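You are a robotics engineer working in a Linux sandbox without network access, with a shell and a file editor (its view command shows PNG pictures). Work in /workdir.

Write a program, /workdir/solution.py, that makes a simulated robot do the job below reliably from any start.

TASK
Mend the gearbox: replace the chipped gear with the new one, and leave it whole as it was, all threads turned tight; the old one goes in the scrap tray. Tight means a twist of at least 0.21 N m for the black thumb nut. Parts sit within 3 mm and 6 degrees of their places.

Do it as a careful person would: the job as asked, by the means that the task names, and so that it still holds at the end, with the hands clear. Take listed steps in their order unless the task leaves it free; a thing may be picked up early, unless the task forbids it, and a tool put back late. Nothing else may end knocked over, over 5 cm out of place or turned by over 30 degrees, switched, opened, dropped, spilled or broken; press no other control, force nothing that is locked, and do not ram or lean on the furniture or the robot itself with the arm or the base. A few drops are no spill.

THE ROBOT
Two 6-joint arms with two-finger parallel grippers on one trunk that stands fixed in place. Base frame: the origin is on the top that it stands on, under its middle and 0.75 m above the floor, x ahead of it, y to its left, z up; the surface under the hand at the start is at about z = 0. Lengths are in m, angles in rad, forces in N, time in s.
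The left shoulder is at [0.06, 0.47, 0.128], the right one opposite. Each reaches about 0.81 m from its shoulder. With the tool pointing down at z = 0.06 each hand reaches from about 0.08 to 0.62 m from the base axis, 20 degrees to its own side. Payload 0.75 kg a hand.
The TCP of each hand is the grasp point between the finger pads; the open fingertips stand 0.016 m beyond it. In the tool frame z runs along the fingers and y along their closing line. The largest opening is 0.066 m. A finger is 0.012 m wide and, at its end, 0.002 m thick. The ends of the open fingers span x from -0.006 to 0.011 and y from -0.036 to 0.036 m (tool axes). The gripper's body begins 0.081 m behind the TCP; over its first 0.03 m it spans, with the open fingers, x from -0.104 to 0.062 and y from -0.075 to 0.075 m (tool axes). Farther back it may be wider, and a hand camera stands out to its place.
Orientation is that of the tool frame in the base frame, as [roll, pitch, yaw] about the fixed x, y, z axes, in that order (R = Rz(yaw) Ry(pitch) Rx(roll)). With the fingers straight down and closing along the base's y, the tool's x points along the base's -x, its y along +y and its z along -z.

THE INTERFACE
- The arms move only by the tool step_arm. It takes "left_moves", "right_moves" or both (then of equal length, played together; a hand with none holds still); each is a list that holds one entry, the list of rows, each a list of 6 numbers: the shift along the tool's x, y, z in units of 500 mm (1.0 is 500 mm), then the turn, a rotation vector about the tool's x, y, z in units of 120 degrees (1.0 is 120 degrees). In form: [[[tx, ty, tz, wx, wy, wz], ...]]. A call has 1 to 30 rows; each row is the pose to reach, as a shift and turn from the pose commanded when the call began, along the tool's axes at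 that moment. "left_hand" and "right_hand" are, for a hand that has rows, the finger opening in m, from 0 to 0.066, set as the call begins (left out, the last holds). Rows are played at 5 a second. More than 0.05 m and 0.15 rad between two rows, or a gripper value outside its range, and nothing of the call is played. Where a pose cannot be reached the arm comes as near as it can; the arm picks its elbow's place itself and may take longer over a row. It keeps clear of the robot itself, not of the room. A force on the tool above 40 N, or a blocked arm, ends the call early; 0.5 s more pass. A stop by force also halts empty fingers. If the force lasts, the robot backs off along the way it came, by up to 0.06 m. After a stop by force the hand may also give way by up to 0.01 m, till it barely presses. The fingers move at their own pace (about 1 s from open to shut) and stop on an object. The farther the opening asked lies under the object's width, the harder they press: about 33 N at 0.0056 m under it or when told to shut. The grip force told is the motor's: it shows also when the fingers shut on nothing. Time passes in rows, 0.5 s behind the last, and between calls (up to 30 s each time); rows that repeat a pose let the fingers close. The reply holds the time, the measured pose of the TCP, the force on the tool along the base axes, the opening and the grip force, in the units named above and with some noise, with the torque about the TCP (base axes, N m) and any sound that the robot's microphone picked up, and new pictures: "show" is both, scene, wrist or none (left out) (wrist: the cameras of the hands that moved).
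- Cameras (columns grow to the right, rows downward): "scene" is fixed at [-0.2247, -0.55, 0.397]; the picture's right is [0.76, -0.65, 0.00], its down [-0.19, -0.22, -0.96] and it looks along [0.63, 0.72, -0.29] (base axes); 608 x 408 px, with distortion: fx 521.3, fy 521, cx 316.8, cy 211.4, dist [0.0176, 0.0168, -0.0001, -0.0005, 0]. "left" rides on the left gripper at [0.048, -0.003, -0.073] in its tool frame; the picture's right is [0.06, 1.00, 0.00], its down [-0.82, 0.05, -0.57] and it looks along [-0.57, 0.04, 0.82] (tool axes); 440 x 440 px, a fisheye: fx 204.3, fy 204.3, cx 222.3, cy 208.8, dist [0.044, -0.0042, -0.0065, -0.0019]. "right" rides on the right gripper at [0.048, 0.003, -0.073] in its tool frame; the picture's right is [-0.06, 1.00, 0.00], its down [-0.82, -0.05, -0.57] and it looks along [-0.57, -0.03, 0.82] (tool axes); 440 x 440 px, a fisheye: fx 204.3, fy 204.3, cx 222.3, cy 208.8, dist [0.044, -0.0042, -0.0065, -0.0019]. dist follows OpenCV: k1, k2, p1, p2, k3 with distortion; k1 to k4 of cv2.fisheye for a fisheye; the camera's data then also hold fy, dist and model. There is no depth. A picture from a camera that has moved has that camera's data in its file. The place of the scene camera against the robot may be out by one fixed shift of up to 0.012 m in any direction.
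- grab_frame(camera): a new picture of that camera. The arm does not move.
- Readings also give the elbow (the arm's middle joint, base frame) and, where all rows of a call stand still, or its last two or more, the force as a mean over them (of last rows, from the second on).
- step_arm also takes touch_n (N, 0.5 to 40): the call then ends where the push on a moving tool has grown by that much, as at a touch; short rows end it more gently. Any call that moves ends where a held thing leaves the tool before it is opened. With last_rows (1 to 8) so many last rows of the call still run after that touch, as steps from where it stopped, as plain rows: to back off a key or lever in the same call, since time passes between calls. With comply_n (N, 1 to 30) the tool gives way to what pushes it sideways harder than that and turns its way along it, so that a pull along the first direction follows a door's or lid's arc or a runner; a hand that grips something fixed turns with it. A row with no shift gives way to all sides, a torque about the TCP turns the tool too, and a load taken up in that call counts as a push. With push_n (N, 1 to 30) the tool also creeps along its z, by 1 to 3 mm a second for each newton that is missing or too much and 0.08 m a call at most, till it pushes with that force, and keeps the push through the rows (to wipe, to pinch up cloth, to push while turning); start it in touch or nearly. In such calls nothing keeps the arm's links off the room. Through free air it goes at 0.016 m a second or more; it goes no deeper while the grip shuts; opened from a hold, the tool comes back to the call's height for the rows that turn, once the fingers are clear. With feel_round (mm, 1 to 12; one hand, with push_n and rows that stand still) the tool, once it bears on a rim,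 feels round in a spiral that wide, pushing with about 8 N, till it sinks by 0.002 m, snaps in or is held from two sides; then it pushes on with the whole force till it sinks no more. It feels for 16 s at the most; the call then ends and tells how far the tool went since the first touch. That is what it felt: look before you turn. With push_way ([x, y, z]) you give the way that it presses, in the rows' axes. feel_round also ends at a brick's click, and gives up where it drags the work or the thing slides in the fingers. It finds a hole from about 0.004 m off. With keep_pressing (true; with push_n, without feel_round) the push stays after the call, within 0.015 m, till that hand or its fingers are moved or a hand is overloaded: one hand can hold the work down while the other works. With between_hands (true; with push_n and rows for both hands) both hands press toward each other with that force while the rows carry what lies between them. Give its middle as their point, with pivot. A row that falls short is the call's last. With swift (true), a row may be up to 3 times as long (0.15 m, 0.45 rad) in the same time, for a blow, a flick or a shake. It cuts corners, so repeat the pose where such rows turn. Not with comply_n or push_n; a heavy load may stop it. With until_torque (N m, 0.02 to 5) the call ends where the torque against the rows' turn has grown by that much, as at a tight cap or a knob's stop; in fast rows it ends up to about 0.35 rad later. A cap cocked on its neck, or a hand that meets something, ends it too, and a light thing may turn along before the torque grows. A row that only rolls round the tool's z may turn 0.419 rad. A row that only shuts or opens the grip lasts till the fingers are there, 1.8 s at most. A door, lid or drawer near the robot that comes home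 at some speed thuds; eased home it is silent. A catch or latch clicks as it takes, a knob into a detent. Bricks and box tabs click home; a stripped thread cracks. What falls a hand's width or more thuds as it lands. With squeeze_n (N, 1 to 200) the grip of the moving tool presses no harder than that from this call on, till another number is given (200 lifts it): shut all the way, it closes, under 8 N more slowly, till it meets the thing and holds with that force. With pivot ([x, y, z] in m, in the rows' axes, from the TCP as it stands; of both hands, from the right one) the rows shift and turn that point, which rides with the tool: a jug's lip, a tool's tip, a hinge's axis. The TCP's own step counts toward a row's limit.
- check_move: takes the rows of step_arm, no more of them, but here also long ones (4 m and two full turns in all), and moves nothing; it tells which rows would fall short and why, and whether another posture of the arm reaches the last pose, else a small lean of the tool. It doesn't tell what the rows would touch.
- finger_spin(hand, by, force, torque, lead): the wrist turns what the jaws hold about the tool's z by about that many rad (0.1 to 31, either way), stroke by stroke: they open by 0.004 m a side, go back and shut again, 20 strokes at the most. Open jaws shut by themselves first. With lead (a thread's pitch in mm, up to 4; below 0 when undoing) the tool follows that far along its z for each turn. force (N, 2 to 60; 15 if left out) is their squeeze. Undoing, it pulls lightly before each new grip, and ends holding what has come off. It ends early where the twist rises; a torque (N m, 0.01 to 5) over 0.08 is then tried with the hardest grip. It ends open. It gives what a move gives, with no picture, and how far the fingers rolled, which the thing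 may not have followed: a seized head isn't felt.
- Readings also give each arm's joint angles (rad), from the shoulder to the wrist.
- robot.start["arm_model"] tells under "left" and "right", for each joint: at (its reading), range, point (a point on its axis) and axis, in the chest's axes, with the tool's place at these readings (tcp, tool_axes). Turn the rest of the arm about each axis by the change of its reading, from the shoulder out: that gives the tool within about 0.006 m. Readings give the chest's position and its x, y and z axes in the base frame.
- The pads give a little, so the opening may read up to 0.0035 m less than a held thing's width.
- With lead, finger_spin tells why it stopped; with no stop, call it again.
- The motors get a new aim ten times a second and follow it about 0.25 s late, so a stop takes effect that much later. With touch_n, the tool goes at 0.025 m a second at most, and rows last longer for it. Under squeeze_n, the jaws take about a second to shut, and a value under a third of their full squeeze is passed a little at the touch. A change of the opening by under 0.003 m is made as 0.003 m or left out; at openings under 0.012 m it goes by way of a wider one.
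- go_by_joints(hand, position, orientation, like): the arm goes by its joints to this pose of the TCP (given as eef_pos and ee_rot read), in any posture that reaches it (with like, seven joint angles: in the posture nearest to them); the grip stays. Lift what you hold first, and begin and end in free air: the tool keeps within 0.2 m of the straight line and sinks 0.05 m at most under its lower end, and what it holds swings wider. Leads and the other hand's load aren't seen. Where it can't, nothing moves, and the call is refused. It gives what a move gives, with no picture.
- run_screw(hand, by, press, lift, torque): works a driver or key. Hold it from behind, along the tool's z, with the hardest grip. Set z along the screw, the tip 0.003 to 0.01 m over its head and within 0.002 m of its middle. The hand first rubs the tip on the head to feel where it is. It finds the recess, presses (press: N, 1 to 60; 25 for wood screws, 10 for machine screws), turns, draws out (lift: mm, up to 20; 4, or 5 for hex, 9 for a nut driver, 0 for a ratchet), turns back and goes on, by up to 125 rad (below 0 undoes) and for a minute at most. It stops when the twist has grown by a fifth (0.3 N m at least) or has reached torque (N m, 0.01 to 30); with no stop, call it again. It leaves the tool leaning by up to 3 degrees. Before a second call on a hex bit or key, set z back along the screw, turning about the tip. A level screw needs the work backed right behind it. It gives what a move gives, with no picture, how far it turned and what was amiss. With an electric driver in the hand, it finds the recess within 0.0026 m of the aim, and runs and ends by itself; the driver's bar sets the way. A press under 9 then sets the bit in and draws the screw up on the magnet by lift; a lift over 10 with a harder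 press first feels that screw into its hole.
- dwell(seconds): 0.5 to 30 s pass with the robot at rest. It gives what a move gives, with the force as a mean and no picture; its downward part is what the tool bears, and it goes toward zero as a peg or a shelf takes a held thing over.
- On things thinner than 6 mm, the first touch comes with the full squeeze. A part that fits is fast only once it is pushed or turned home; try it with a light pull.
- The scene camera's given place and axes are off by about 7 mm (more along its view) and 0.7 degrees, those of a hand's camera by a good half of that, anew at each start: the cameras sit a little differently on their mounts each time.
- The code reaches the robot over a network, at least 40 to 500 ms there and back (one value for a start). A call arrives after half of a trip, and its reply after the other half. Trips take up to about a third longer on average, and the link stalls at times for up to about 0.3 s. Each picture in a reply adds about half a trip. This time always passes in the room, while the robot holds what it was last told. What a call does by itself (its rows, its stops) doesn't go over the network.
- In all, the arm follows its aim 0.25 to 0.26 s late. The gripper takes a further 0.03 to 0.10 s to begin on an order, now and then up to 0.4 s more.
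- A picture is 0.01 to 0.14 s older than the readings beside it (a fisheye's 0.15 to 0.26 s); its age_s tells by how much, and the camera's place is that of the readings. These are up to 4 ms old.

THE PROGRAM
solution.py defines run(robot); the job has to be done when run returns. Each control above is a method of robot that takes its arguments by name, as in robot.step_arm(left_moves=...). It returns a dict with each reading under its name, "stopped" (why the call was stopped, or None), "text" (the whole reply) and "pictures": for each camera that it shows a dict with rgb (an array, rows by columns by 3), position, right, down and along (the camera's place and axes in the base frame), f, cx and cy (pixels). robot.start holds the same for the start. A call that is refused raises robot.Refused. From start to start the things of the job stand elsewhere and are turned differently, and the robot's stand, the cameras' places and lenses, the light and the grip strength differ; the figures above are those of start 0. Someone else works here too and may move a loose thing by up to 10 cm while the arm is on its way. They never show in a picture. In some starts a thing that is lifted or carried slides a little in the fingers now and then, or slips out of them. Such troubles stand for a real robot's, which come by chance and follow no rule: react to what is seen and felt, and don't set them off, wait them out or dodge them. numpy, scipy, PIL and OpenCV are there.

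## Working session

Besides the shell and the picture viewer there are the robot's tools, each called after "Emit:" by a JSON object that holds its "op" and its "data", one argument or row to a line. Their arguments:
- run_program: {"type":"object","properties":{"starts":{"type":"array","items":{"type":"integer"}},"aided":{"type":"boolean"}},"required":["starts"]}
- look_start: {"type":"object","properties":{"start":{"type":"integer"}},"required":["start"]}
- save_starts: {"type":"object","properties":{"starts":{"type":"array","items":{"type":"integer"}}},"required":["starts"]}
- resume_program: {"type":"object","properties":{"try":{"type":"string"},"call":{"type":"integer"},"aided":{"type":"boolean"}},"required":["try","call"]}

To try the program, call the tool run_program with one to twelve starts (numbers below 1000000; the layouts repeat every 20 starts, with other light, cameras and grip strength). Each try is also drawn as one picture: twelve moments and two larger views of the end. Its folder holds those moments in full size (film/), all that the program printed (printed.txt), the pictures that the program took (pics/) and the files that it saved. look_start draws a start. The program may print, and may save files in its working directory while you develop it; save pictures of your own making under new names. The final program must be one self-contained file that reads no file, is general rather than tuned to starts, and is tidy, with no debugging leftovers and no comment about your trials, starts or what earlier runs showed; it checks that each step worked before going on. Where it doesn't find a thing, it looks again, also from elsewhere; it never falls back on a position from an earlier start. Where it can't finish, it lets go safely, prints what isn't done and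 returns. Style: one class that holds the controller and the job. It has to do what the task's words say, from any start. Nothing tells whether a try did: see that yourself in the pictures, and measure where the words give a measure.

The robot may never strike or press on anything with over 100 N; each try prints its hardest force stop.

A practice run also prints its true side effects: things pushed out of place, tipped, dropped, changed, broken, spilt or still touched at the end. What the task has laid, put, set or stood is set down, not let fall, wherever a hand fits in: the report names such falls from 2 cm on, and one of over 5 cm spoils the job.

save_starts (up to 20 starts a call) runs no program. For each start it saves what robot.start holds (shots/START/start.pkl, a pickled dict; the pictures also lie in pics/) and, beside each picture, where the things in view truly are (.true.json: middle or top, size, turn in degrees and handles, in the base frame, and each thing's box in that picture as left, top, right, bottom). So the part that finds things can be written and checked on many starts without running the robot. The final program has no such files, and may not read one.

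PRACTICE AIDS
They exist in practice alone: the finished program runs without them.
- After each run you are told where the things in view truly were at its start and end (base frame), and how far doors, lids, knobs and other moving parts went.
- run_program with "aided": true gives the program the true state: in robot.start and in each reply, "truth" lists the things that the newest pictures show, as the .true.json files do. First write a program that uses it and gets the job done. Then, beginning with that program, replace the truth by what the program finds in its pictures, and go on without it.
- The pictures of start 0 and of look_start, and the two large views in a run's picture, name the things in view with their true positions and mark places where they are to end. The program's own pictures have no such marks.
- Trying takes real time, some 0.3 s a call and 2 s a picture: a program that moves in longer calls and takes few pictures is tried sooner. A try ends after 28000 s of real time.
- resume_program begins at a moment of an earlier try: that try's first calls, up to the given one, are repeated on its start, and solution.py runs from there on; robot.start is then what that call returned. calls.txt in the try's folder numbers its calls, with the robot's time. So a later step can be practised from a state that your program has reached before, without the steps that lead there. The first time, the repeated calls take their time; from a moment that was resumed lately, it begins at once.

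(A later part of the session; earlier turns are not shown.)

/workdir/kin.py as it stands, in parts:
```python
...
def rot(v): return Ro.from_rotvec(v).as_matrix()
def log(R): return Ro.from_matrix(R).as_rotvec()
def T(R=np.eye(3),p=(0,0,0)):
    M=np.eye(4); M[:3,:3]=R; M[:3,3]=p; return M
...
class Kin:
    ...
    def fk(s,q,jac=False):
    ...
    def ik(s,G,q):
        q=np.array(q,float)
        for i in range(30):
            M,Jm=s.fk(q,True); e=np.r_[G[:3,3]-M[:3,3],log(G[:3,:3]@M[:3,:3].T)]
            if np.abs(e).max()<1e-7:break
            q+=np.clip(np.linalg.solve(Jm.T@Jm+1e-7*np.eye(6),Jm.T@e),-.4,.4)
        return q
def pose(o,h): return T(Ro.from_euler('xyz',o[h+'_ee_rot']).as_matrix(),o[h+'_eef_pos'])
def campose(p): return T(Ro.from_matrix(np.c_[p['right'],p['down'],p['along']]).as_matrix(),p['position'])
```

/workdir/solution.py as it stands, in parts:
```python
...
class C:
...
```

Emit:
{"op": "run_program", "data": {
  "starts": [9,12,2,8],
  "aided": true
}}

```text
start 9: the program ran to its end; ended at 270 s after 190 calls; force stops 0; side effects: none; picture: runs/003_start9/film.png
truly, at the start (base frame, m): twenty-eight-tooth gear middle [0.29, -0.002, 0.043], turned 96.0 degrees; sixteen-tooth gear middle [0.29, 0.042, 0.043], turned -90.0 degrees; new gear middle [0.464, 0.286, 0.007], turned -129.0 degrees; nineteen-tooth gear middle [0.29, 0.042, 0.056], turned -90.0 degrees; twenty-two-tooth gear middle [0.29, -0.002, 0.069], turned 98.0 degrees; twenty-two-tooth gear middle [0.29, 0.042, 0.069], turned -90.0 degrees; nineteen-tooth gear middle [0.29, -0.002, 0.082], turned 99.0 degrees; hub gear middle [0.29, 0.042, 0.088], turned -90.0 degrees; bronze collar middle [0.29, -0.002, 0.095], turned -90.0 degrees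; end plate middle [0.29, 0.02, 0.106], turned -90.0 degrees; black thumb nut middle [0.29, 0.112, 0.118], turned -90.0 degrees; black thumb nut middle [0.29, -0.072, 0.118], turned -90.0 degrees; chipped gear middle [0.29, -0.002, 0.056], turned 97.0 degrees; scrap tray top [0.366, -0.236, 0.004], turned -77.0 degrees; scrap tray middle [0.366, -0.236, 0.016], turned -77.0 degrees; packing card middle [0.36, 0.28, 0.003], turned -87.0 degrees
truly, at the end (base frame, m): twenty-eight-tooth gear middle [0.29, -0.002, 0.043], turned 96.0 degrees; new gear middle [0.464, 0.286, 0.007], turned -129.0 degrees; twenty-two-tooth gear middle [0.29, -0.002, 0.069], turned 98.0 degrees; twenty-two-tooth gear middle [0.29, 0.042, 0.069], turned -90.0 degrees; nineteen-tooth gear middle [0.29, -0.002, 0.082], turned 99.0 degrees; hub gear middle [0.29, 0.042, 0.088], turned -90.0 degrees; end plate middle [0.29, 0.02, 0.106], turned -90.0 degrees; black thumb nut middle [0.29, 0.112, 0.118], turned -90.0 degrees; black thumb nut middle [0.29, -0.072, 0.118], turned -90.0 degrees; chipped gear middle [0.29, -0.002, 0.056], turned 97.0 degrees; scrap tray top [0.366, -0.236, 0.004], turned -77.0 degrees; packing card middle [0.36, 0.28, 0.003], turned -87.0 degrees; scrap tray middle [0.366, -0.236, 0.016], turned -77.0 degrees
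 3.9 -11.1  -4.1]
  err [-0.   1.3  6.9] [ -0.6  -5.5 -14.4   3.9   6.1  -3.4] moved [ -0.7   1.4 -19.4   2.3  18.   -1.5]
  err [1.1 1.  2.9] [-0.4  0.2 -9.7 -2.   2.9 -2. ] moved [ 0.1  5.7  4.7 -6.  -3.3  1.3]
right 8
  err [-0.7 -0.   1.5] [ 0.2 -0.7 -3.8  2.7  5.3  1.1] moved [  -93.4   193.6  -211.5     4.9   124.7 -1401.8]
right 9
  err [-0.2 -1.5 -6.1] [-1.8  8.8  8.   1.1 -0.1 -0.1] moved [ -28.3 -200.9  320.   -15.2  -96.6 -504.2]
  err [-0.2  0.2 -0.4] [ 0.7 -1.   2.7  0.  -3.5 -2.4] moved [ 2.5 -9.  -6.2 -1.1 -3.4 -2.2]
  err [-0.5  0.7  0.6] [ 1.2 -1.4 -0.1  1.3 -1.8 -6. ] moved [ 0.6 -0.4 -2.8  1.3  1.7 -3.6]
  err [0.3 0.7 3.7] [  0.1  -1.6 -10.3   0.3   7.4   1.4] moved [ -1.2  -0.2 -10.1  -1.    9.3   7.4]
right 10
  err [-1.   0.1  4.5] [  3.8   2.3 -19.2  -5.   16.4   0.9] moved [ 165.   391.1 -633.4   35.6  214.6 -470.6]
right 11
  err [ 1.   2.6 -4.9] [-0.2 11.6 -1.3  1.3 -9.1  3.9] moved [ -77.4 -305.9  469.6   21.3 -128.    14.8]
  err [ 0.1 -0.1 -0.5] [-0.9  0.8  0.6  1.3 -0.3  3.3] moved [-0.4 -9.7  0.6 -0.   9.1 -0.3]
  err [-2.3 -0.3  0.6] [ 3.9  0.5 -2.4  1.1  8.4  6. ] moved [ 4.8 -0.3 -3.  -0.2  8.7  2.7]
  err [-0.7 -0.1  0.9] [ 0.6 -2.1  0.3  1.6  0.7  2.9] moved [-3.3 -2.6  2.7  0.5 -7.7 -3.2]
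right 12
  err [-1.1  0.4  1.3] [ 1.8 -6.9  5.4  2.1 -7.4 -5.2] moved [  19.1  -76.8  146.8  -20.6  -63.8 1264.4]
right 13
  err [-0.1 -1.7  8.2] [ -3.  -21.6   3.4   3.   -4.2  -2.2] moved [ -61.9   26.9 -131.5   14.9  126.2 -496.5]
  err [-0.6 -0.2  0.4] [ 0.6 -1.4  0.6  0.9  1.1 -3.5] moved [ 3.9 19.5 -1.8 -2.1  5.  -1. ]
  err [-1.   0.8 -0.1] [ 2.8  2.7 -3.7 -0.   3.1 -3.3] moved [ 2.3  4.  -4.3 -0.9  2.   0.2]
  err [-0.2  0.3 -1.5] [ 0.7  2.1  1.8 -0.1 -1.8 -3.5] moved [-2.2 -0.5  5.5 -0.  -4.9 -0.1]
right 14
  err [0.9 1.6 0.8] [ -2.5   5.  -10.6   6.1   2.5  -3.8] moved [ -58.6   79.5  -69.2   27.7  -58.7 1390.9]
right 15
  err [ 0.4  1.5 -6. ] [ 0.3 14.1 -0.9  1.  -2.9  2.2] moved [ 83.2 -82.8 150.7 -76.9 -80.3 248.8]
  err [ 0.9 -0.9 -0.8] [-1.9 -0.2  3.  -1.5 -1.3  3.7] moved [ -2.8 -13.    2.7  -1.7   1.9  -0.1]
  err [ 1.2 -1.1  0.8] [-2.7 -0.6 -1.7 -1.5  3.8  2.6] moved [-0.8 -0.4 -4.7 -0.   5.1 -1.1]
  err [-0.9  1.1  0.3] [ 4.9 -2.2  2.3 -4.3 -5.9 12.6] moved [ 7.7 -1.6  4.  -2.7 -9.7 10.1]
right 16
  err [-0.6 -0.2  0.1] [-1.4 -3.6  5.2  5.1 -4.2 -0.4] moved [ -92.6  -29.3   90.6   88.4 -138.4   25.6]
  err [-1.  -1.8  0.5] [-35.8  -9.8   5.5  29.2  -4.6 -29.5] moved [ -988.1  -770.6   570.6     2.4   242.4 -2686.9]

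start 12: the program ran to its end; ended at 214 s after 190 calls; force stops 0; side effects: none; picture: runs/003_start12/film.png
truly, at the start (base frame, m): twenty-eight-tooth gear middle [0.24, -0.002, 0.043], turned 96.0 degrees; sixteen-tooth gear middle [0.24, 0.042, 0.043], turned -90.0 degrees; new gear middle [0.451, 0.339, 0.007], turned -136.0 degrees; nineteen-tooth gear middle [0.24, 0.042, 0.056], turned -90.0 degrees; twenty-two-tooth gear middle [0.24, -0.002, 0.069], turned 98.0 degrees; twenty-two-tooth gear middle [0.24, 0.042, 0.069], turned -90.0 degrees; nineteen-tooth gear middle [0.24, -0.002, 0.082], turned 99.0 degrees; hub gear middle [0.24, 0.042, 0.088], turned -90.0 degrees; end plate middle [0.24, 0.02, 0.106], turned -90.0 degrees; black thumb nut middle [0.24, 0.112, 0.118], turned -90.0 degrees; black thumb nut middle [0.24, -0.072, 0.118], turned -90.0 degrees; chipped gear middle [0.24, -0.002, 0.056], turned 97.0 degrees; scrap tray top [0.201, -0.328, 0.004], turned -122.0 degrees; leaflet middle [0.521, -0.039, 0.133], turned -100.0 degrees; scrap tray middle [0.201, -0.328, 0.016], turned -122.0 degrees; packing card middle [0.31, 0.28, 0.003], turned -87.0 degrees
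truly, at the end (base frame, m): twenty-eight-tooth gear middle [0.24, -0.002, 0.043], turned 96.0 degrees; sixteen-tooth gear middle [0.24, 0.042, 0.043], turned -90.0 degrees; new gear middle [0.451, 0.339, 0.007], turned -136.0 degrees; nineteen-tooth gear middle [0.24, 0.042, 0.056], turned -90.0 degrees; twenty-two-tooth gear middle [0.24, -0.002, 0.069], turned 98.0 degrees; twenty-two-tooth gear middle [0.24, 0.042, 0.069], turned -90.0 degrees; nineteen-tooth gear middle [0.24, -0.002, 0.082], turned 99.0 degrees; hub gear middle [0.24, 0.042, 0.088], turned -90.0 degrees; end plate middle [0.24, 0.02, 0.106], turned -90.0 degrees; black thumb nut middle [0.24, 0.112, 0.118], turned -90.0 degrees; black thumb nut middle [0.24, -0.072, 0.118], turned -90.0 degrees; chipped gear middle [0.24, -0.002, 0.056], turned 97.0 degrees; scrap tray top [0.201, -0.328, 0.004], turned -122.0 degrees; scrap tray middle [0.201, -0.328, 0.016], turned -122.0 degrees; packing card middle [0.31, 0.28, 0.003], turned -87.0 degrees
8   5.6 -11. ]
  err [ 0.5  0.1 -0.1] [-0.3  1.2 -1.7 -1.3  0.7 -0.3] moved [ 4.  -2.3 -9.6 -8.2  0.   3.7]
  err [-0.  -0.5  1.5] [ 0.1 -1.3 -3.2 -1.1  4.5  0.7] moved [ 0.5 -2.5 -1.4  0.2  3.9  1. ]
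right 8
  err [-0.6 -0.1  5.7] [  1.4 -10.1  -2.9  -0.6   0.4   2.8] moved [  78.4  155.9 -197.2 -104.2   16.5 1026.1]
right 9
  err [ 0.7 -0.8 -5.8] [-1.9 10.9  2.8 -0.3  1.6  1.5] moved [  -51.4  -126.2   316.8   -69.   -229.1 -1463.8]
  err [0.5 0.6 0.7] [ -0.8  -5.2   5.7   0.7 -10.7  -4.6] moved [  1.2 -15.7   2.5   1.1 -12.3  -4.1]
  err [-0.6  0.8  3.9] [ 1.6 -4.8 -5.5  0.6  2.5  4.3] moved [  2.4   0.4 -11.2  -0.1  13.1   9. ]
  err [ 1.2 -0.   2.6] [-2.6 -4.8 -1.2  0.5 -2.   1.3] moved [-4.2 -0.   4.4 -0.1 -4.5 -3. ]
right 10
  err [ 2.4 -0.8 -1.7] [-5.5  1.3  3.8 -1.4 -5.4 -1.2] moved [ -18.3 -195.7  283.9  -14.   -73.8 -495.6]
right 11
  err [1.1 0.5 3.2] [ 0.5 -1.9 -7.4 -5.8  2.   1.1] moved [ 152.6  377.8 -600.5   34.4  178.3 -479.5]
  err [ 1.7  1.  -0.2] [ -1.4   6.3 -10.1  -3.1   3.    1.4] moved [-2.3  6.7  0.9  2.7 -1.1  0. ]
  err [-0.   0.3 -5.6] [-1.1  6.5  7.7  3.4 -6.9 -1.5] moved [ 0.3  0.2 17.7  6.5 -9.9 -3. ]
  err [-0.6 -0.6 -3.4] [-0.3  4.4  3.9  3.2  1.2 -3.9] moved [ 0.8 -2.1 -3.8 -0.2  8.  -2.3]
right 12
  err [ 1.3  0.9 -0. ] [-2.6  1.6 -2.3  1.  -3.6 -2.4] moved [ -63.7 -302.1  402.6   16.2  -81.9   24.1]
right 13
  err [-0.8 -1.1  0.1] [  1.4 -10.5  14.2  -0.6 -12.4  -0.3] moved [  27.4  -75.6  141.2  -20.8  -53.7 1280.1]
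  err [-0.4 -1.8  0.6] [ -0.2 -11.2  13.5  -0.2  -9.    2. ] moved [-1.8 -0.2 -1.3  0.4  3.5  2.2]
  err [-0.  -0.3  4.1] [-0.2 -6.7 -4.5 -0.   4.5  4.9] moved [  0.    4.5 -18.    0.2  13.5   2.9]
  err [0.8 0.3 1.1] [-1.7  0.2 -4.   0.1  2.  -1.6] moved [-1.5  6.9  0.5  0.2 -2.5 -6.4]
right 14
  err [ 0.1 -0.   1.3] [-2.8  1.4 -6.3  5.2  6.7  2.2] moved [ -63.5   28.4 -112.4   24.1  118.7 -500.6]
right 15
  err [0.5 2.3 1.7] [-3.1  1.9 -8.6  9.3 -2.1  2.2] moved [ -63.5   65.3  -33.6   20.8  -85.2 1382.8]
  err [-0.3 -0.4  1.6] [-2.6  1.7 -7.5  6.4 10.6  1.2] moved [ 0.7 -0.4  1.3 -2.9 12.7 -0.7]
  err [-0.9 -0.9  0.2] [ 0.6  1.2 -2.1  1.1  8.3 -0.6] moved [ 3.2 -0.5  5.4 -5.3 -2.3 -1.8]
  err [-0.8 -0.2 -2. ] [ 2.7  1.4  4.8 -2.5 -2.3  1.2] moved [  2.1   0.2   6.9  -3.5 -10.6   1.8]
right 16
  err [ 0.1 -1.1 -4.3] [ 1.9  1.1 13.1 -6.1 -9.2 -3.8] moved [ 88.4 -71.5 112.6 -77.3 -58.  248.7]
  err [-0.6 -1.9 -2.6] [-25.5  -3.   10.9  17.7  -7.2 -22.4] moved [-1172.2  -730.2   562.2    77.5   126.  -2745.8]

start 2: the program ran to its end; ended at 216 s after 190 calls; force stops 0; side effects: none; picture: runs/003_start2/film.png
truly, at the start (base frame, m): twenty-eight-tooth gear middle [0.29, 0.048, 0.043], turned 96.0 degrees; sixteen-tooth gear middle [0.29, 0.092, 0.043], turned -90.0 degrees; new gear middle [0.12, 0.203, 0.007], turned -127.0 degrees; nineteen-tooth gear middle [0.29, 0.092, 0.056], turned -90.0 degrees; twenty-two-tooth gear middle [0.29, 0.048, 0.069], turned 98.0 degrees; twenty-two-tooth gear middle [0.29, 0.092, 0.069], turned -90.0 degrees; nineteen-tooth gear middle [0.29, 0.048, 0.082], turned 99.0 degrees; hub gear middle [0.29, 0.092, 0.088], turned -90.0 degrees; bronze collar middle [0.29, 0.048, 0.095], turned -90.0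 degrees; end plate middle [0.29, 0.07, 0.106], turned -90.0 degrees; black thumb nut middle [0.29, 0.162, 0.118], turned -90.0 degrees; black thumb nut middle [0.29, -0.022, 0.118], turned -90.0 degrees; chipped gear middle [0.29, 0.048, 0.056], turned 97.0 degrees; scrap tray top [0.306, -0.206, 0.004], turned -103.0 degrees; scrap tray middle [0.306, -0.206, 0.016], turned -103.0 degrees; leaflet middle [0.539, 0.107, 0.133], turned -88.0 degrees
truly, at the end (base frame, m): twenty-eight-tooth gear middle [0.29, 0.048, 0.043], turned 96.0 degrees; sixteen-tooth gear middle [0.29, 0.092, 0.043], turned -90.0 degrees; new gear middle [0.12, 0.203, 0.007], turned -127.0 degrees; nineteen-tooth gear middle [0.29, 0.092, 0.056], turned -90.0 degrees; twenty-two-tooth gear middle [0.29, 0.048, 0.069], turned 98.0 degrees; twenty-two-tooth gear middle [0.29, 0.092, 0.069], turned -90.0 degrees; nineteen-tooth gear middle [0.29, 0.048, 0.082], turned 99.0 degrees; hub gear middle [0.29, 0.092, 0.088], turned -90.0 degrees; bronze collar middle [0.29, 0.048, 0.095], turned -90.0 degrees; end plate middle [0.29, 0.07, 0.106], turned -90.0 degrees; black thumb nut middle [0.29, 0.162, 0.118], turned -90.0 degrees; black thumb nut middle [0.29, -0.022, 0.118], turned -90.0 degrees; chipped gear middle [0.29, 0.048, 0.056], turned 97.0 degrees; scrap tray top [0.306, -0.206, 0.004], turned -103.0 degrees; packing card middle [0.36, 0.33, 0.003], turned -87.0 degrees; scrap tray middle [0.306, -0.206, 0.016], turned -103.0 degrees
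.7 -0.7 -1.2] [-0.   1.5  1.3  1.9  4.4  0.2] moved [ 0.8  3.4 -6.4  4.3  9.4  1.3]
  err [-0.5  1.8 -0.7] [ 1.   1.1  0.3  3.5 -6.7  1.5] moved [  1.1  -0.4  -1.    1.6 -11.1   1.3]
right 8
  err [-0.5  0.3 -8.2] [ 1.2 10.2 11.5  0.2 -8.7  1.6] moved [  60.4  -30.5  143.1   17.9  -21.2 1051.5]
right 9
  err [ 0.  -1.   5.1] [-1.6 -8.2 -4.2  1.8  4.5 -0.9] moved [ -55.5   37.7 -175.9   18.   151.8 -494.5]
  err [-1.3  0.7  0.4] [ 1.8 -1.2  0.3  3.  -1.3 -0.9] moved [ 3.6  6.2  6.6  1.2 -7.1  0.1]
  err [ 0.8  0.4 -1.5] [-1.8  1.6  2.2  1.2 -4.6 -3.8] moved [-3.6  2.8  1.9 -1.8 -3.3 -2.8]
  err [-0.7  0.4  1.6] [  1.1   3.6 -11.5   1.3   9.9  -1.8] moved [  2.8   2.1 -13.7   0.1  14.5   2. ]
right 10
  err [ 1.9 -1.   1.8] [-4.5 -1.1 -4.2  0.7  3.  -2. ] moved [-59.5  80.4 -71.6  20.1 -53.3 408.4]
right 11
  err [ 1.6  0.3 -8.1] [ -2.9  10.6   9.7   0.4 -10.7  -1.5] moved [  77.   -99.1  201.   -74.  -112.5   19.8]
  err [-1.4 -0.4 -0.8] [  2.3  -7.1  14.2   0.4 -10.3   1.4] moved [  5.  -16.1   1.2  -0.    2.1   2.6]
  err [ 0.5 -1.6  4.7] [-1.6 -7.3 -3.9 -1.4  7.4  5.3] moved [ -3.9  -0.2 -18.1  -1.8  17.7   3.9]
  err [-1.1 -0.1  4.2] [ 2.5 -6.3 -3.8 -0.9  4.1 -3.5] moved [ 4.   1.   0.   0.5 -3.3 -8.7]
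right 12
  err [ 1.   1.4 -5.1] [ -0.5  18.7 -13.5  -0.2   9.2   5.2] moved [ -79.4  -21.5  114.6   75.8 -156.5   63.2]
right 13
  err [-1.8  0.7  0.5] [ 4.5 -4.7  5.6 -0.5 -6.7  1.7] moved [   84.5  -133.3   199.3   -72.9   -44.3 -1478.9]
  err [-0.8 -0.6  0.8] [ 1.7 -5.6  5.9 -1.3 -3.3 -2. ] moved [-2.8 -0.  -0.6 -0.7  3.5 -3.8]
  err [-0.1 -0.6  1.9] [ 0.  -6.2  3.1 -0.8 -1.7  0.1] moved [-1.6 -0.6 -2.8  0.5  1.6  2.1]
  err [ 1.1 -0.4  4.2] [-1.1 -5.8 -5.1 -3.4  4.2  0.8] moved [-1.1  0.4 -8.2 -2.6  6.   0.7]
right 14
  err [ 1.8 -0.5  1.3] [-3.9  3.1 -9.3  0.6  7.4  1.9] moved [-110.6  183.5 -298.9   67.1  192.9  511.2]
right 15
  err [-1.3  2.3 -7.9] [ 5.6 20.4 -7.2 -4.3  2.7  8.7] moved [  187.9   -16.3    65.7  -108.9  -128.3 -1242.8]
  err [-1.4 -0.2 -2.3] [ 4.1  5.7 -1.7 -3.9  6.2  1.6] moved [ -1.4 -10.9   0.2   0.3   9.1  -2.4]
  err [-0.6 -1.1  1.1] [ 0.6 -1.3 -1.6 -0.5  7.3  0.6] moved [-3.4 -7.1  0.1  3.3  1.1 -1. ]
  err [ 0.  -0.3 -0.3] [-2.2 -2.3  4.4  5.  -3.9  1.2] moved [ -2.9  -1.    6.1   5.5 -11.2   0.6]
right 16
  err [ 1.7 -0.8  2.1] [-7.9 -5.9  2.   9.5 -4.  -4.9] moved [-142.4  -68.1  111.5   38.2  -32.  1257.4]
  err [-1.5 -3.8 -1.6] [-54.  -11.   13.6  38.5  -8.6 -40. ] moved [-1065.   -899.3   771.5    90.9   144.5 -1796.2]

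start 8: the program ran to its end; ended at 278 s after 190 calls; force stops 0; side effects: none; picture: runs/003_start8/film.png
truly, at the start (base frame, m): twenty-eight-tooth gear middle [0.29, -0.002, 0.043], turned 96.0 degrees; sixteen-tooth gear middle [0.29, 0.042, 0.043], turned -90.0 degrees; new gear middle [0.532, 0.22, 0.007], turned 66.0 degrees; nineteen-tooth gear middle [0.29, 0.042, 0.056], turned -90.0 degrees; twenty-two-tooth gear middle [0.29, -0.002, 0.069], turned 98.0 degrees; twenty-two-tooth gear middle [0.29, 0.042, 0.069], turned -90.0 degrees; nineteen-tooth gear middle [0.29, -0.002, 0.082], turned 99.0 degrees; hub gear middle [0.29, 0.042, 0.088], turned -90.0 degrees; end plate middle [0.29, 0.02, 0.106], turned -90.0 degrees; black thumb nut middle [0.29, 0.112, 0.118], turned -90.0 degrees; black thumb nut middle [0.29, -0.072, 0.118], turned -90.0 degrees; chipped gear middle [0.29, -0.002, 0.056], turned 97.0 degrees; scrap tray top [0.295, -0.272, 0.004], turned -68.0 degrees; scrap tray middle [0.295, -0.272, 0.016], turned -68.0 degrees; packing card middle [0.36, 0.28, 0.003], turned -87.0 degrees; leaflet middle [0.576, -0.07, 0.133], turned -88.0 degrees
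truly, at the end (base frame, m): twenty-eight-tooth gear middle [0.29, -0.002, 0.043], turned 96.0 degrees; sixteen-tooth gear middle [0.29, 0.042, 0.043], turned -90.0 degrees; new gear middle [0.532, 0.22, 0.007], turned 66.0 degrees; nineteen-tooth gear middle [0.29, 0.042, 0.056], turned -90.0 degrees; twenty-two-tooth gear middle [0.29, -0.002, 0.069], turned 98.0 degrees; twenty-two-tooth gear middle [0.29, 0.042, 0.069], turned -90.0 degrees; nineteen-tooth gear middle [0.29, -0.002, 0.082], turned 99.0 degrees; hub gear middle [0.29, 0.042, 0.088], turned -90.0 degrees; end plate middle [0.29, 0.02, 0.106], turned -90.0 degrees; black thumb nut middle [0.29, 0.112, 0.118], turned -90.0 degrees; black thumb nut middle [0.29, -0.072, 0.118], turned -90.0 degrees; chipped gear middle [0.29, -0.002, 0.056], turned 97.0 degrees; scrap tray top [0.295, -0.272, 0.004], turned -68.0 degrees; scrap tray middle [0.295, -0.272, 0.016], turned -68.0 degrees; packing card middle [0.36, 0.28, 0.003], turned -87.0 degrees
 -5.7] moved [ -5.4  -2.1   1.7  -1.1  -5.4 -10.1]
  err [1.7 0.9 3.8] [-1.2 -4.3 -5.7 -3.4 -3.4  5.7] moved [-0.7 -0.  -9.3 -3.   3.1 11.4]
  err [-2.1 -0.2  2. ] [ 4.2 -3.4 -1.6  0.   5.3  0.3] moved [ 5.3  0.8  4.1  3.4  8.7 -5.4]
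right 8
  err [0.8 1.6 3.7] [  0.4   6.8 -23.4  -0.8  15.4   1.8] moved [  -97.2   206.   -241.     -1.7   132.4 -1401.9]
right 9
  err [ 0.4  0.9 -5.8] [ 0.8 12.1  1.8 -1.3 -4.1  5. ] moved [ -25.8 -205.3  333.8  -14.1 -110.8 -499.7]
  err [-0.1 -0.9  1.6] [-0.1 -5.9  3.2 -1.5 -0.7 -5.2] moved [ -1.2 -17.7   1.1   0.5   2.6 -10.5]
  err [ 0.9 -0.2  3.3] [-0.6 -7.8  0.  -3.1 -3.2  1.6] moved [-0.5 -1.8 -3.2 -1.6 -2.5  6.8]
  err [0.5 0.3 3.9] [-0.5 -7.  -3.1 -0.3 -0.7  1.3] moved [ 0.1  0.7 -3.2  2.8  2.5 -0.3]
right 10
  err [-1.2  1.1  0.2] [ 2.8  4.  -7.7  0.4  3.7  1. ] moved [ 163.5  396.7 -626.7   43.1  207.8 -470.4]
right 11
  err [ 0.3  0.1 -5.7] [ 0.8  9.9  4.4 -2.9 -2.4 -1.5] moved [ -75.3 -308.1  461.9   11.6 -107.9    9.4]
  err [ 0.6  0.3 -0.4] [-1.6  1.3 -0.6  1.6 -1.8  2.6] moved [-2.1 -8.  -5.8  4.5  0.9  4.4]
  err [-1.1  1.   1.6] [ 2.7 -0.2 -4.9  1.   2.2  1.9] moved [ 4.4 -1.5 -4.4 -0.6  4.  -0.6]
  err [-1.   0.3  0.9] [ 1.4  0.3 -3.4  2.1  3.9  0.6] moved [-1.3  0.6  1.6  1.1  1.7 -1.3]
right 12
  err [-1.2  0.5 -1.3] [ 1.9  0.3  3.9  2.4 -4.  -0.9] moved [  17.9  -69.7  144.9  -20.3  -59.8 1270.4]
right 13
  err [ 0.8 -0.8  5.4] [-3.2 -8.7 -5.8  1.3  3.7 -2.8] moved [ -61.8   32.4 -138.9   12.8  130.6 -503. ]
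  err [-0.6  0.8  0.3] [ 1.6 -1.3  0.6  0.9 -3.4 -4.3] moved [ 4.9  6.3  8.7 -0.3 -8.3 -1.3]
  err [ 0.5 -0.3 -1.2] [-1.8 -0.   3.9  0.9 -3.5 -3.9] moved [-3.4  1.3  3.3 -0.1 -0.2  0.5]
  err [-0.2 -0.5  0.2] [-1.1  2.  -3.5  2.1  6.8  0.7] moved [ 0.7  2.1 -7.4  1.2 10.3  4.5]
right 14
  err [ 0.5 -0.2  0.8] [-3.9  0.2 -2.9  6.5  2.4 -2.1] moved [ -59.2   74.7  -53.    25.1  -68.8 1389.3]
right 15
  err [-0.9  1.2 -6.2] [ 3.7 13.5  0.8 -1.4 -0.6  5.6] moved [ 88.4 -77.7 143.  -80.3 -76.3 250.9]
  err [ 0.2 -1.2  1.2] [-0.7 -2.7  0.1 -1.6  4.   0.6] moved [ -4.2 -14.4  -3.1  -1.    6.9  -4.9]
  err [0.8 0.5 1.8] [-0.4 -3.6 -0.9 -1.6 -4.2 -1.8] moved [ 0.4 -0.8 -1.   0.  -8.2 -2.3]
  err [-0.5 -0.7  3.1] [ 2.4 -3.4 -5.2 -4.3  8.7  0.4] moved [ 2.8  0.2 -4.3 -2.7 12.9  2.1]
right 16
  err [-0.5 -2.5 -2.9] [-3.   0.4  9.   2.4  2.   4.3] moved [ -90.5  -24.5  106.1   85.8 -150.7   41.9]
  err [-1.9 -2.3 -0.2] [-31.5  -9.6   7.6  22.5  -1.6 -23.8] moved [ -981.4  -774.6   569.5    -1.6   238.8 -2685.1]
```

```bash
cd /workdir; ls runs; head -48 runs/*start9/printed.txt
```

```text
002_start19
003_start12
003_start2
003_start8
003_start9
  err [ 0.  -0.9 -1.8] [-23.9   0.9   5.5  21.1  -4.6 -20.6] moved [-1046.8  -666.7   768.9    18.4  -110.6 -2612.4]
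  err [-1.7  0.  -1.8] [-3.2  2.8  4.9  2.6 -1.8 -7.3] moved [  20.8  179.   528.8  -18.6 -703.6   14. ]
  err [ 0.7 -0.9  0.4] [-3.2  3.6 -3.9 -1.4  2.4 -8.9] moved [ 233.5 -181.1 -542.     1.2  717.7 1798.9]
  err [-3.2  2.9 -0.7] [-26.4  -5.    5.9  11.1   5.6 -26. ] moved [-1083.4  -888.6  1083.5     7.8  -201.3 -2652.2]
  err [-1.7 -1.  -0.8] [-2.8 -2.7  5.6  8.2 -0.3 -7.1] moved [  23.6  179.6  528.9   -3.1 -712.4   19.5]
  err [ 0.1 -0.6 -0.9] [ 6.1  1.1  2.2 -3.5 -2.  -0.8] moved [ 245.3 -182.  -533.2  -12.2  709.5 1812.1]
left 1
  err [ 0.2 -0.1 -3.6] [  6.4  13.1  -4.8 -13.    7.9   6.1] moved [ 914.7  666.4 -427.   -16.3 -165.8 2235.8]
  err [-1.5 -0.3 -5.6] [ 4.4 14.2  0.4 -1.2  5.4  3. ] moved [-3.   0.4  6.5 11.7 -3.2 -4. ]
  err [-0.   0.5 -2.7] [-0.4  2.3  6.1 -0.3 -4.8 -2.4] moved [ -4.8 -11.9   5.8   0.9 -10.2  -5.4]
  err [0.8 0.4 0.1] [-2.7  1.8 -2.6  1.1  3.1 -3. ] moved [-2.3 -0.5 -8.8  1.5  7.9 -0.6]
left 2
  err [-1.  -0.5  2.5] [ 5.5 -1.3 -5.8 -7.5  5.8  5.7] moved [ 158.1  279.1 -401.1  -56.7   71.4  435.3]
left 3
  err [-2.  -0.7  0.8] [ 5.5 -3.2  2.5 -3.3 -2.7  1.9] moved [  12.3   29.   -60.7   61.3  -29.7 -272.8]
  err [-1.6 -1.1  0.4] [ 3.4  1.6 -4.1  0.8  2.2 -0.3] moved [-1.7  4.4 -4.3  2.8  4.6 -1.8]
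  err [ 0.1 -0.1 -0.3] [-0.6  2.8 -3.8  1.2  3.5 -1.4] moved [-4.1  1.2  0.3  0.4  1.3 -1.1]
  err [ 0.   0.6 -3.4] [-1.2  2.1  7.6  1.5 -4.4 -2. ] moved [-0.5 -0.7 11.4  0.4 -7.9 -0.6]
left 4
  err [ 0.3 -0.8 -2.6] [ 1.4  8.5 -5.2 -2.9  3.6 -0.4] moved [-13.8 -65.3 -50.2  28.9  58.7 252.8]
left 5
  err [-1.7  1.   2. ] [-0.5 -9.4  4.8  5.6 -0.2  5.8] moved [  -98.6  -411.6   645.8   -20.4  -205.8 -1099.2]
  err [-1.1  0.1  3. ] [  0.6 -10.5   3.1   3.1  -4.1  -5.8] moved [  1.4  -0.6  -2.7  -2.5  -3.4 -11.3]
  err [-0.5 -0.7  2.7] [ 1.2 -3.2 -4.9  1.4  2.8 -5. ] moved [ 0.6  7.3 -8.1 -1.8  6.9  0.8]
  err [0.9 0.3 0.4] [-3.2  0.2 -1.6  1.2  1.   1.5] moved [-4.4  3.4  3.4 -0.2 -1.8  6.5]
left 6
  err [ 1.9 -0.6  0.3] [ -0.8   6.8 -12.   -4.8   6.1  -2.7] moved [   3.4  457.4 -611.1   -7.5  220.8  897.8]
left 7
  err [-0.7 -0.7 -3.3] [ 2.9  8.6 -0.8 -1.   2.4  0.5] moved [  26.7 -308.   397.6   58.2  -99.6  123.1]
  err [-0.5 -0.  -0.8] [ 1.3  0.9  1.3 -0.4  0.1  4.9] moved [-1.8 -7.   1.   0.6 -1.8  4.2]
  err [0.5 0.1 1.4] [ 0.3 -3.7  0.3 -2.9 -2.4  6.2] moved [-1.  -4.6 -1.  -2.5 -2.5  1.2]
  err [ 0.5 -0.4  3. ] [-1.  -5.4 -2.5  1.  -2.2 -2.4] moved [-1.3 -1.7 -2.8  4.   0.2 -8.6]
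left 8
  err [-0.1 -0.2 -2.1] [-0.7  1.6  4.8  2.3 -4.8  1.9] moved [ 24.1 -67.1  73.7 -44.2 -48.7  63.5]
left 9
  err [1.  1.  3.5] [-0.9 -6.7 -1.8 -5.2  0.6 -0.4] moved [ -58.5  218.9 -319.5    1.9  149.1 -670.3]
  err [-1.1  0.   0. ] [ 1.9 -1.5  2.1  0.3  0.2 -5.7] moved [ 3.   5.7  3.5  5.   0.7 -3. ]
  err [-1.3  0.  -1.8] [2.1 3.5 0.5 0.7 4.2 5.4] moved [ 0.2  5.  -1.6  0.4  4.  11.1]
  err [ 1.4 -0.8  1.3] [ -1.6   4.7 -11.5  -0.7   5.6   2. ] moved [ -3.7   1.1 -12.   -1.4   1.4  -3.4]
left 10
  err [ 0.5 -1.9  0.4] [  3.   21.7 -42.1  -6.8  19.5  -0.2] moved [   72.9   475.5  -758.    -80.5   340.  -1511.4]
left 11
  err [ -0.4   0.5 -11.5] [ 0.2 16.5 11.9  0.1 -6.1  1.9] moved [ -70.8 -454.3  882.3   36.2 -561.2  899.3]
  err [ 0.5  0.6 -2. ] [-1.2  3.   1.7 -0.7  0.3  4.9] moved [ -1.2 -12.9 -11.1  -0.9   6.7   3.3]
  err [-0.2  0.1 -0.6] [ 0.1  1.5 -0.5  0.5  2.  -3. ] moved [ 1.3 -1.5 -2.2  1.2  1.6 -7.9]
  err [-0.   0.1 -0.1] [-0.4  0.3 -0.2  0.9  0.9 -3.6] moved [-0.5 -1.2  0.2  0.4 -1.1 -0.6]
left 12
  err [-1.4  1.2 -1.8] [ 1.7 -3.2 10.9  0.2 -4.6 -1.4] moved [  79.   -27.3   56.3    3.2   83.  -220.8]
```

```bash
cd /workdir
cat > a2.py <<'E'
from kin import *; import pickle,cv2
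inv=np.linalg.inv
np.set_printoptions(precision=1,suppress=True,linewidth=200)
W=np.full((4*200,6*300,3),255,np.uint8)
for row,(run,h) in enumerate([(9,'left'),(9,'right'),(12,'left'),(2,'right')]):
  L=pickle.load(open(f'runs/003_start{run}/log.pkl','rb')); s=L[0][2]
  k=Kin(s['arm_model'][h],np.array([0,0,0.128])); C=k.T0; last=s; Xs=[]; rec=[]; qp=k.at
  for i,(n,a,o) in enumerate(L):
    if 'left_eef_pos' not in o:
        if h in o['pictures']: Xs.append((campose(o['pictures'][h]),q,M))
        continue
    q=np.array(o[h+'_joint angles'])[J]; M=pose(o,h)
    if h+'_moves' in a:
        r=np.array(a[h+'_moves'][0][-1]); C=C@T(rot(r[3:]*np.radians(120)),r[:3]*.5); qc=k.ik(C,q)
        rec.append(np.r_[q-qp,qc-q,k.fk(q,True)[1].T@np.r_[o[h+'_wrist_force'],o[h+'_ft_torque']]])
    elif n=='dwell' and row==0 and 14<i<60: print('dwell',(q-qp)*1e3,(qc-q)*1e3,o[h+'_wrist_force'],(C[:3,3]-M[:3,3])*1e3)
    qp=q
  X=[inv(k.fk(q))@c for c,q,M in Xs]; X=T(Ro.from_matrix([x[:3,:3] for x in X]).mean().as_matrix(),np.mean([x[:3,3] for x in X],0))
  print(run,h,X[:3,3]*1e3,log(X[:3,:3])*1e3,'cam',np.std([k.ik(c@inv(X),q)-q for c,q,M in Xs],0)*1e3,'tcp',np.std([k.ik(M,q)-q for c,q,M in Xs],0)*1e3)
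  rec=np.array(rec)
  for j in range(6):
    cv2.line(W,(j*300,row*200+100),(j*300+290,row*200+100),(200,200,200));cv2.line(W,(j*300+150,row*200),(j*300+150,row*200+190),(200,200,200))
    for y in (-20,-10,10,20): cv2.line(W,(j*300,row*200+100-y*3),(j*300+290,row*200+100-y*3),(235,235,235))
    for x,y in zip(rec[:,j],rec[:,6+j]): cv2.circle(W,(int(j*300+150+np.arcsinh(x*500)*19),int(row*200+100-y*3000)),2,(200,0,0),-1)
cv2.imwrite('v/a.png',W)
E
python3 a2.py
```

```text
dwell [ 0. -2. -2.  0.  0.  0.] [  0.2 -17.2  -5.6   0.9   1.7   3. ] [-0.8, 0.9, -6.1] [-0.2 -0.4  8.9]
dwell [ 0.  0. -2.  0.  0.  2.] [ 1.   8.1 -2.7  6.3  0.   0.7] [-5.1, 13.8, -5.3] [-0.9 -1.5 -2.9]
dwell [ 0.  0. -1.  0.  0.  0.] [  0.7  11.4 -10.    7.6  -2.2  -4.1] [-5.1, 11.9, -3.9] [-0.5 -3.2 -2.5]
dwell [0. 0. 2. 0. 0. 0.] [ -2.8 -16.7  -0.3   6.7  -0.1  -0.2] [3.4, -9.8, 1.8] [0.3 1.1 7.8]
dwell [0. 0. 0. 0. 0. 0.] [ -5.3 -23.7  -4.3   7.2   0.5   7.5] [2.0, -5.7, -1.4] [ 0.3  1.9 13.1]
dwell [-2.  0.  0.  0.  0.  0.] [ -4.4 -14.1   4.3   1.1  -2.   -9.2] [5.4, -8.9, 3.2] [0.6 2.  4. ]
dwell [ 0.  0.  4.  0. -2.  0.] [-1.9 13.1  5.2 -2.  -5.   3.5] [-0.5, -2.0, 5.2] [ 1.1  0.2 -6.6]
dwell [ 0.  0. -2.  0.  0.  0.] [-2.8  7.8 -1.5  4.   1.4  8.1] [-8.2, 12.7, -6.2] [ 0.7 -0.2 -2.9]
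dwell [ 0. -2.  2.  0. -2.  0.] [  0.4 -19.3   6.2   5.5  -4.3   3.9] [6.3, -9.9, 4.1] [-1.9  0.7  6.2]
dwell [ 0.  0. -1.  0.  0.  0.] [-4.2  9.8 -9.2  6.4  6.9 -3.4] [-4.1, 6.8, -4.2] [ 1.1 -0.8 -1.1]
dwell [ 0. -2.  2.  0.  0.  0.] [  3.  -15.    0.    1.    1.8   0.5] [5.3, -10.3, 4.0] [-1.9  1.1  6.2]
dwell [0. 0. 0. 0. 0. 0.] [ -3.4  17.2 -14.    6.4  10.1  -5. ] [-5.4, 8.0, -3.3] [ 1.5 -1.4 -3.4]
9 left [ 48.1  -2.7 -73.2] [-490.3 -461.1 1461.2] cam [0.7 1.3 2.5 0.7 1.3 0.7] tcp [0.6 0.6 1.5 0.9 1.1 1. ]
9 right [ 48.2   2.5 -73.9] [-467.8 -498.  1575.8] cam [0.8 1.5 2.3 0.7 0.8 0.7] tcp [0.6 0.7 1.2 0.7 0.9 0.7]
12 left [ 47.4  -2.7 -73.2] [-489.3 -461.8 1460.4] cam [0.8 1.1 1.4 0.8 0.8 0.7] tcp [0.8 0.9 0.8 0.9 1.1 0.8]
2 right [ 47.8   3.4 -73.8] [-469.4 -496.9 1573.2] cam [0.8 0.9 1.3 0.7 0.8 1. ] tcp [0.8 0.8 1.  0.9 0.9 0.9]
```

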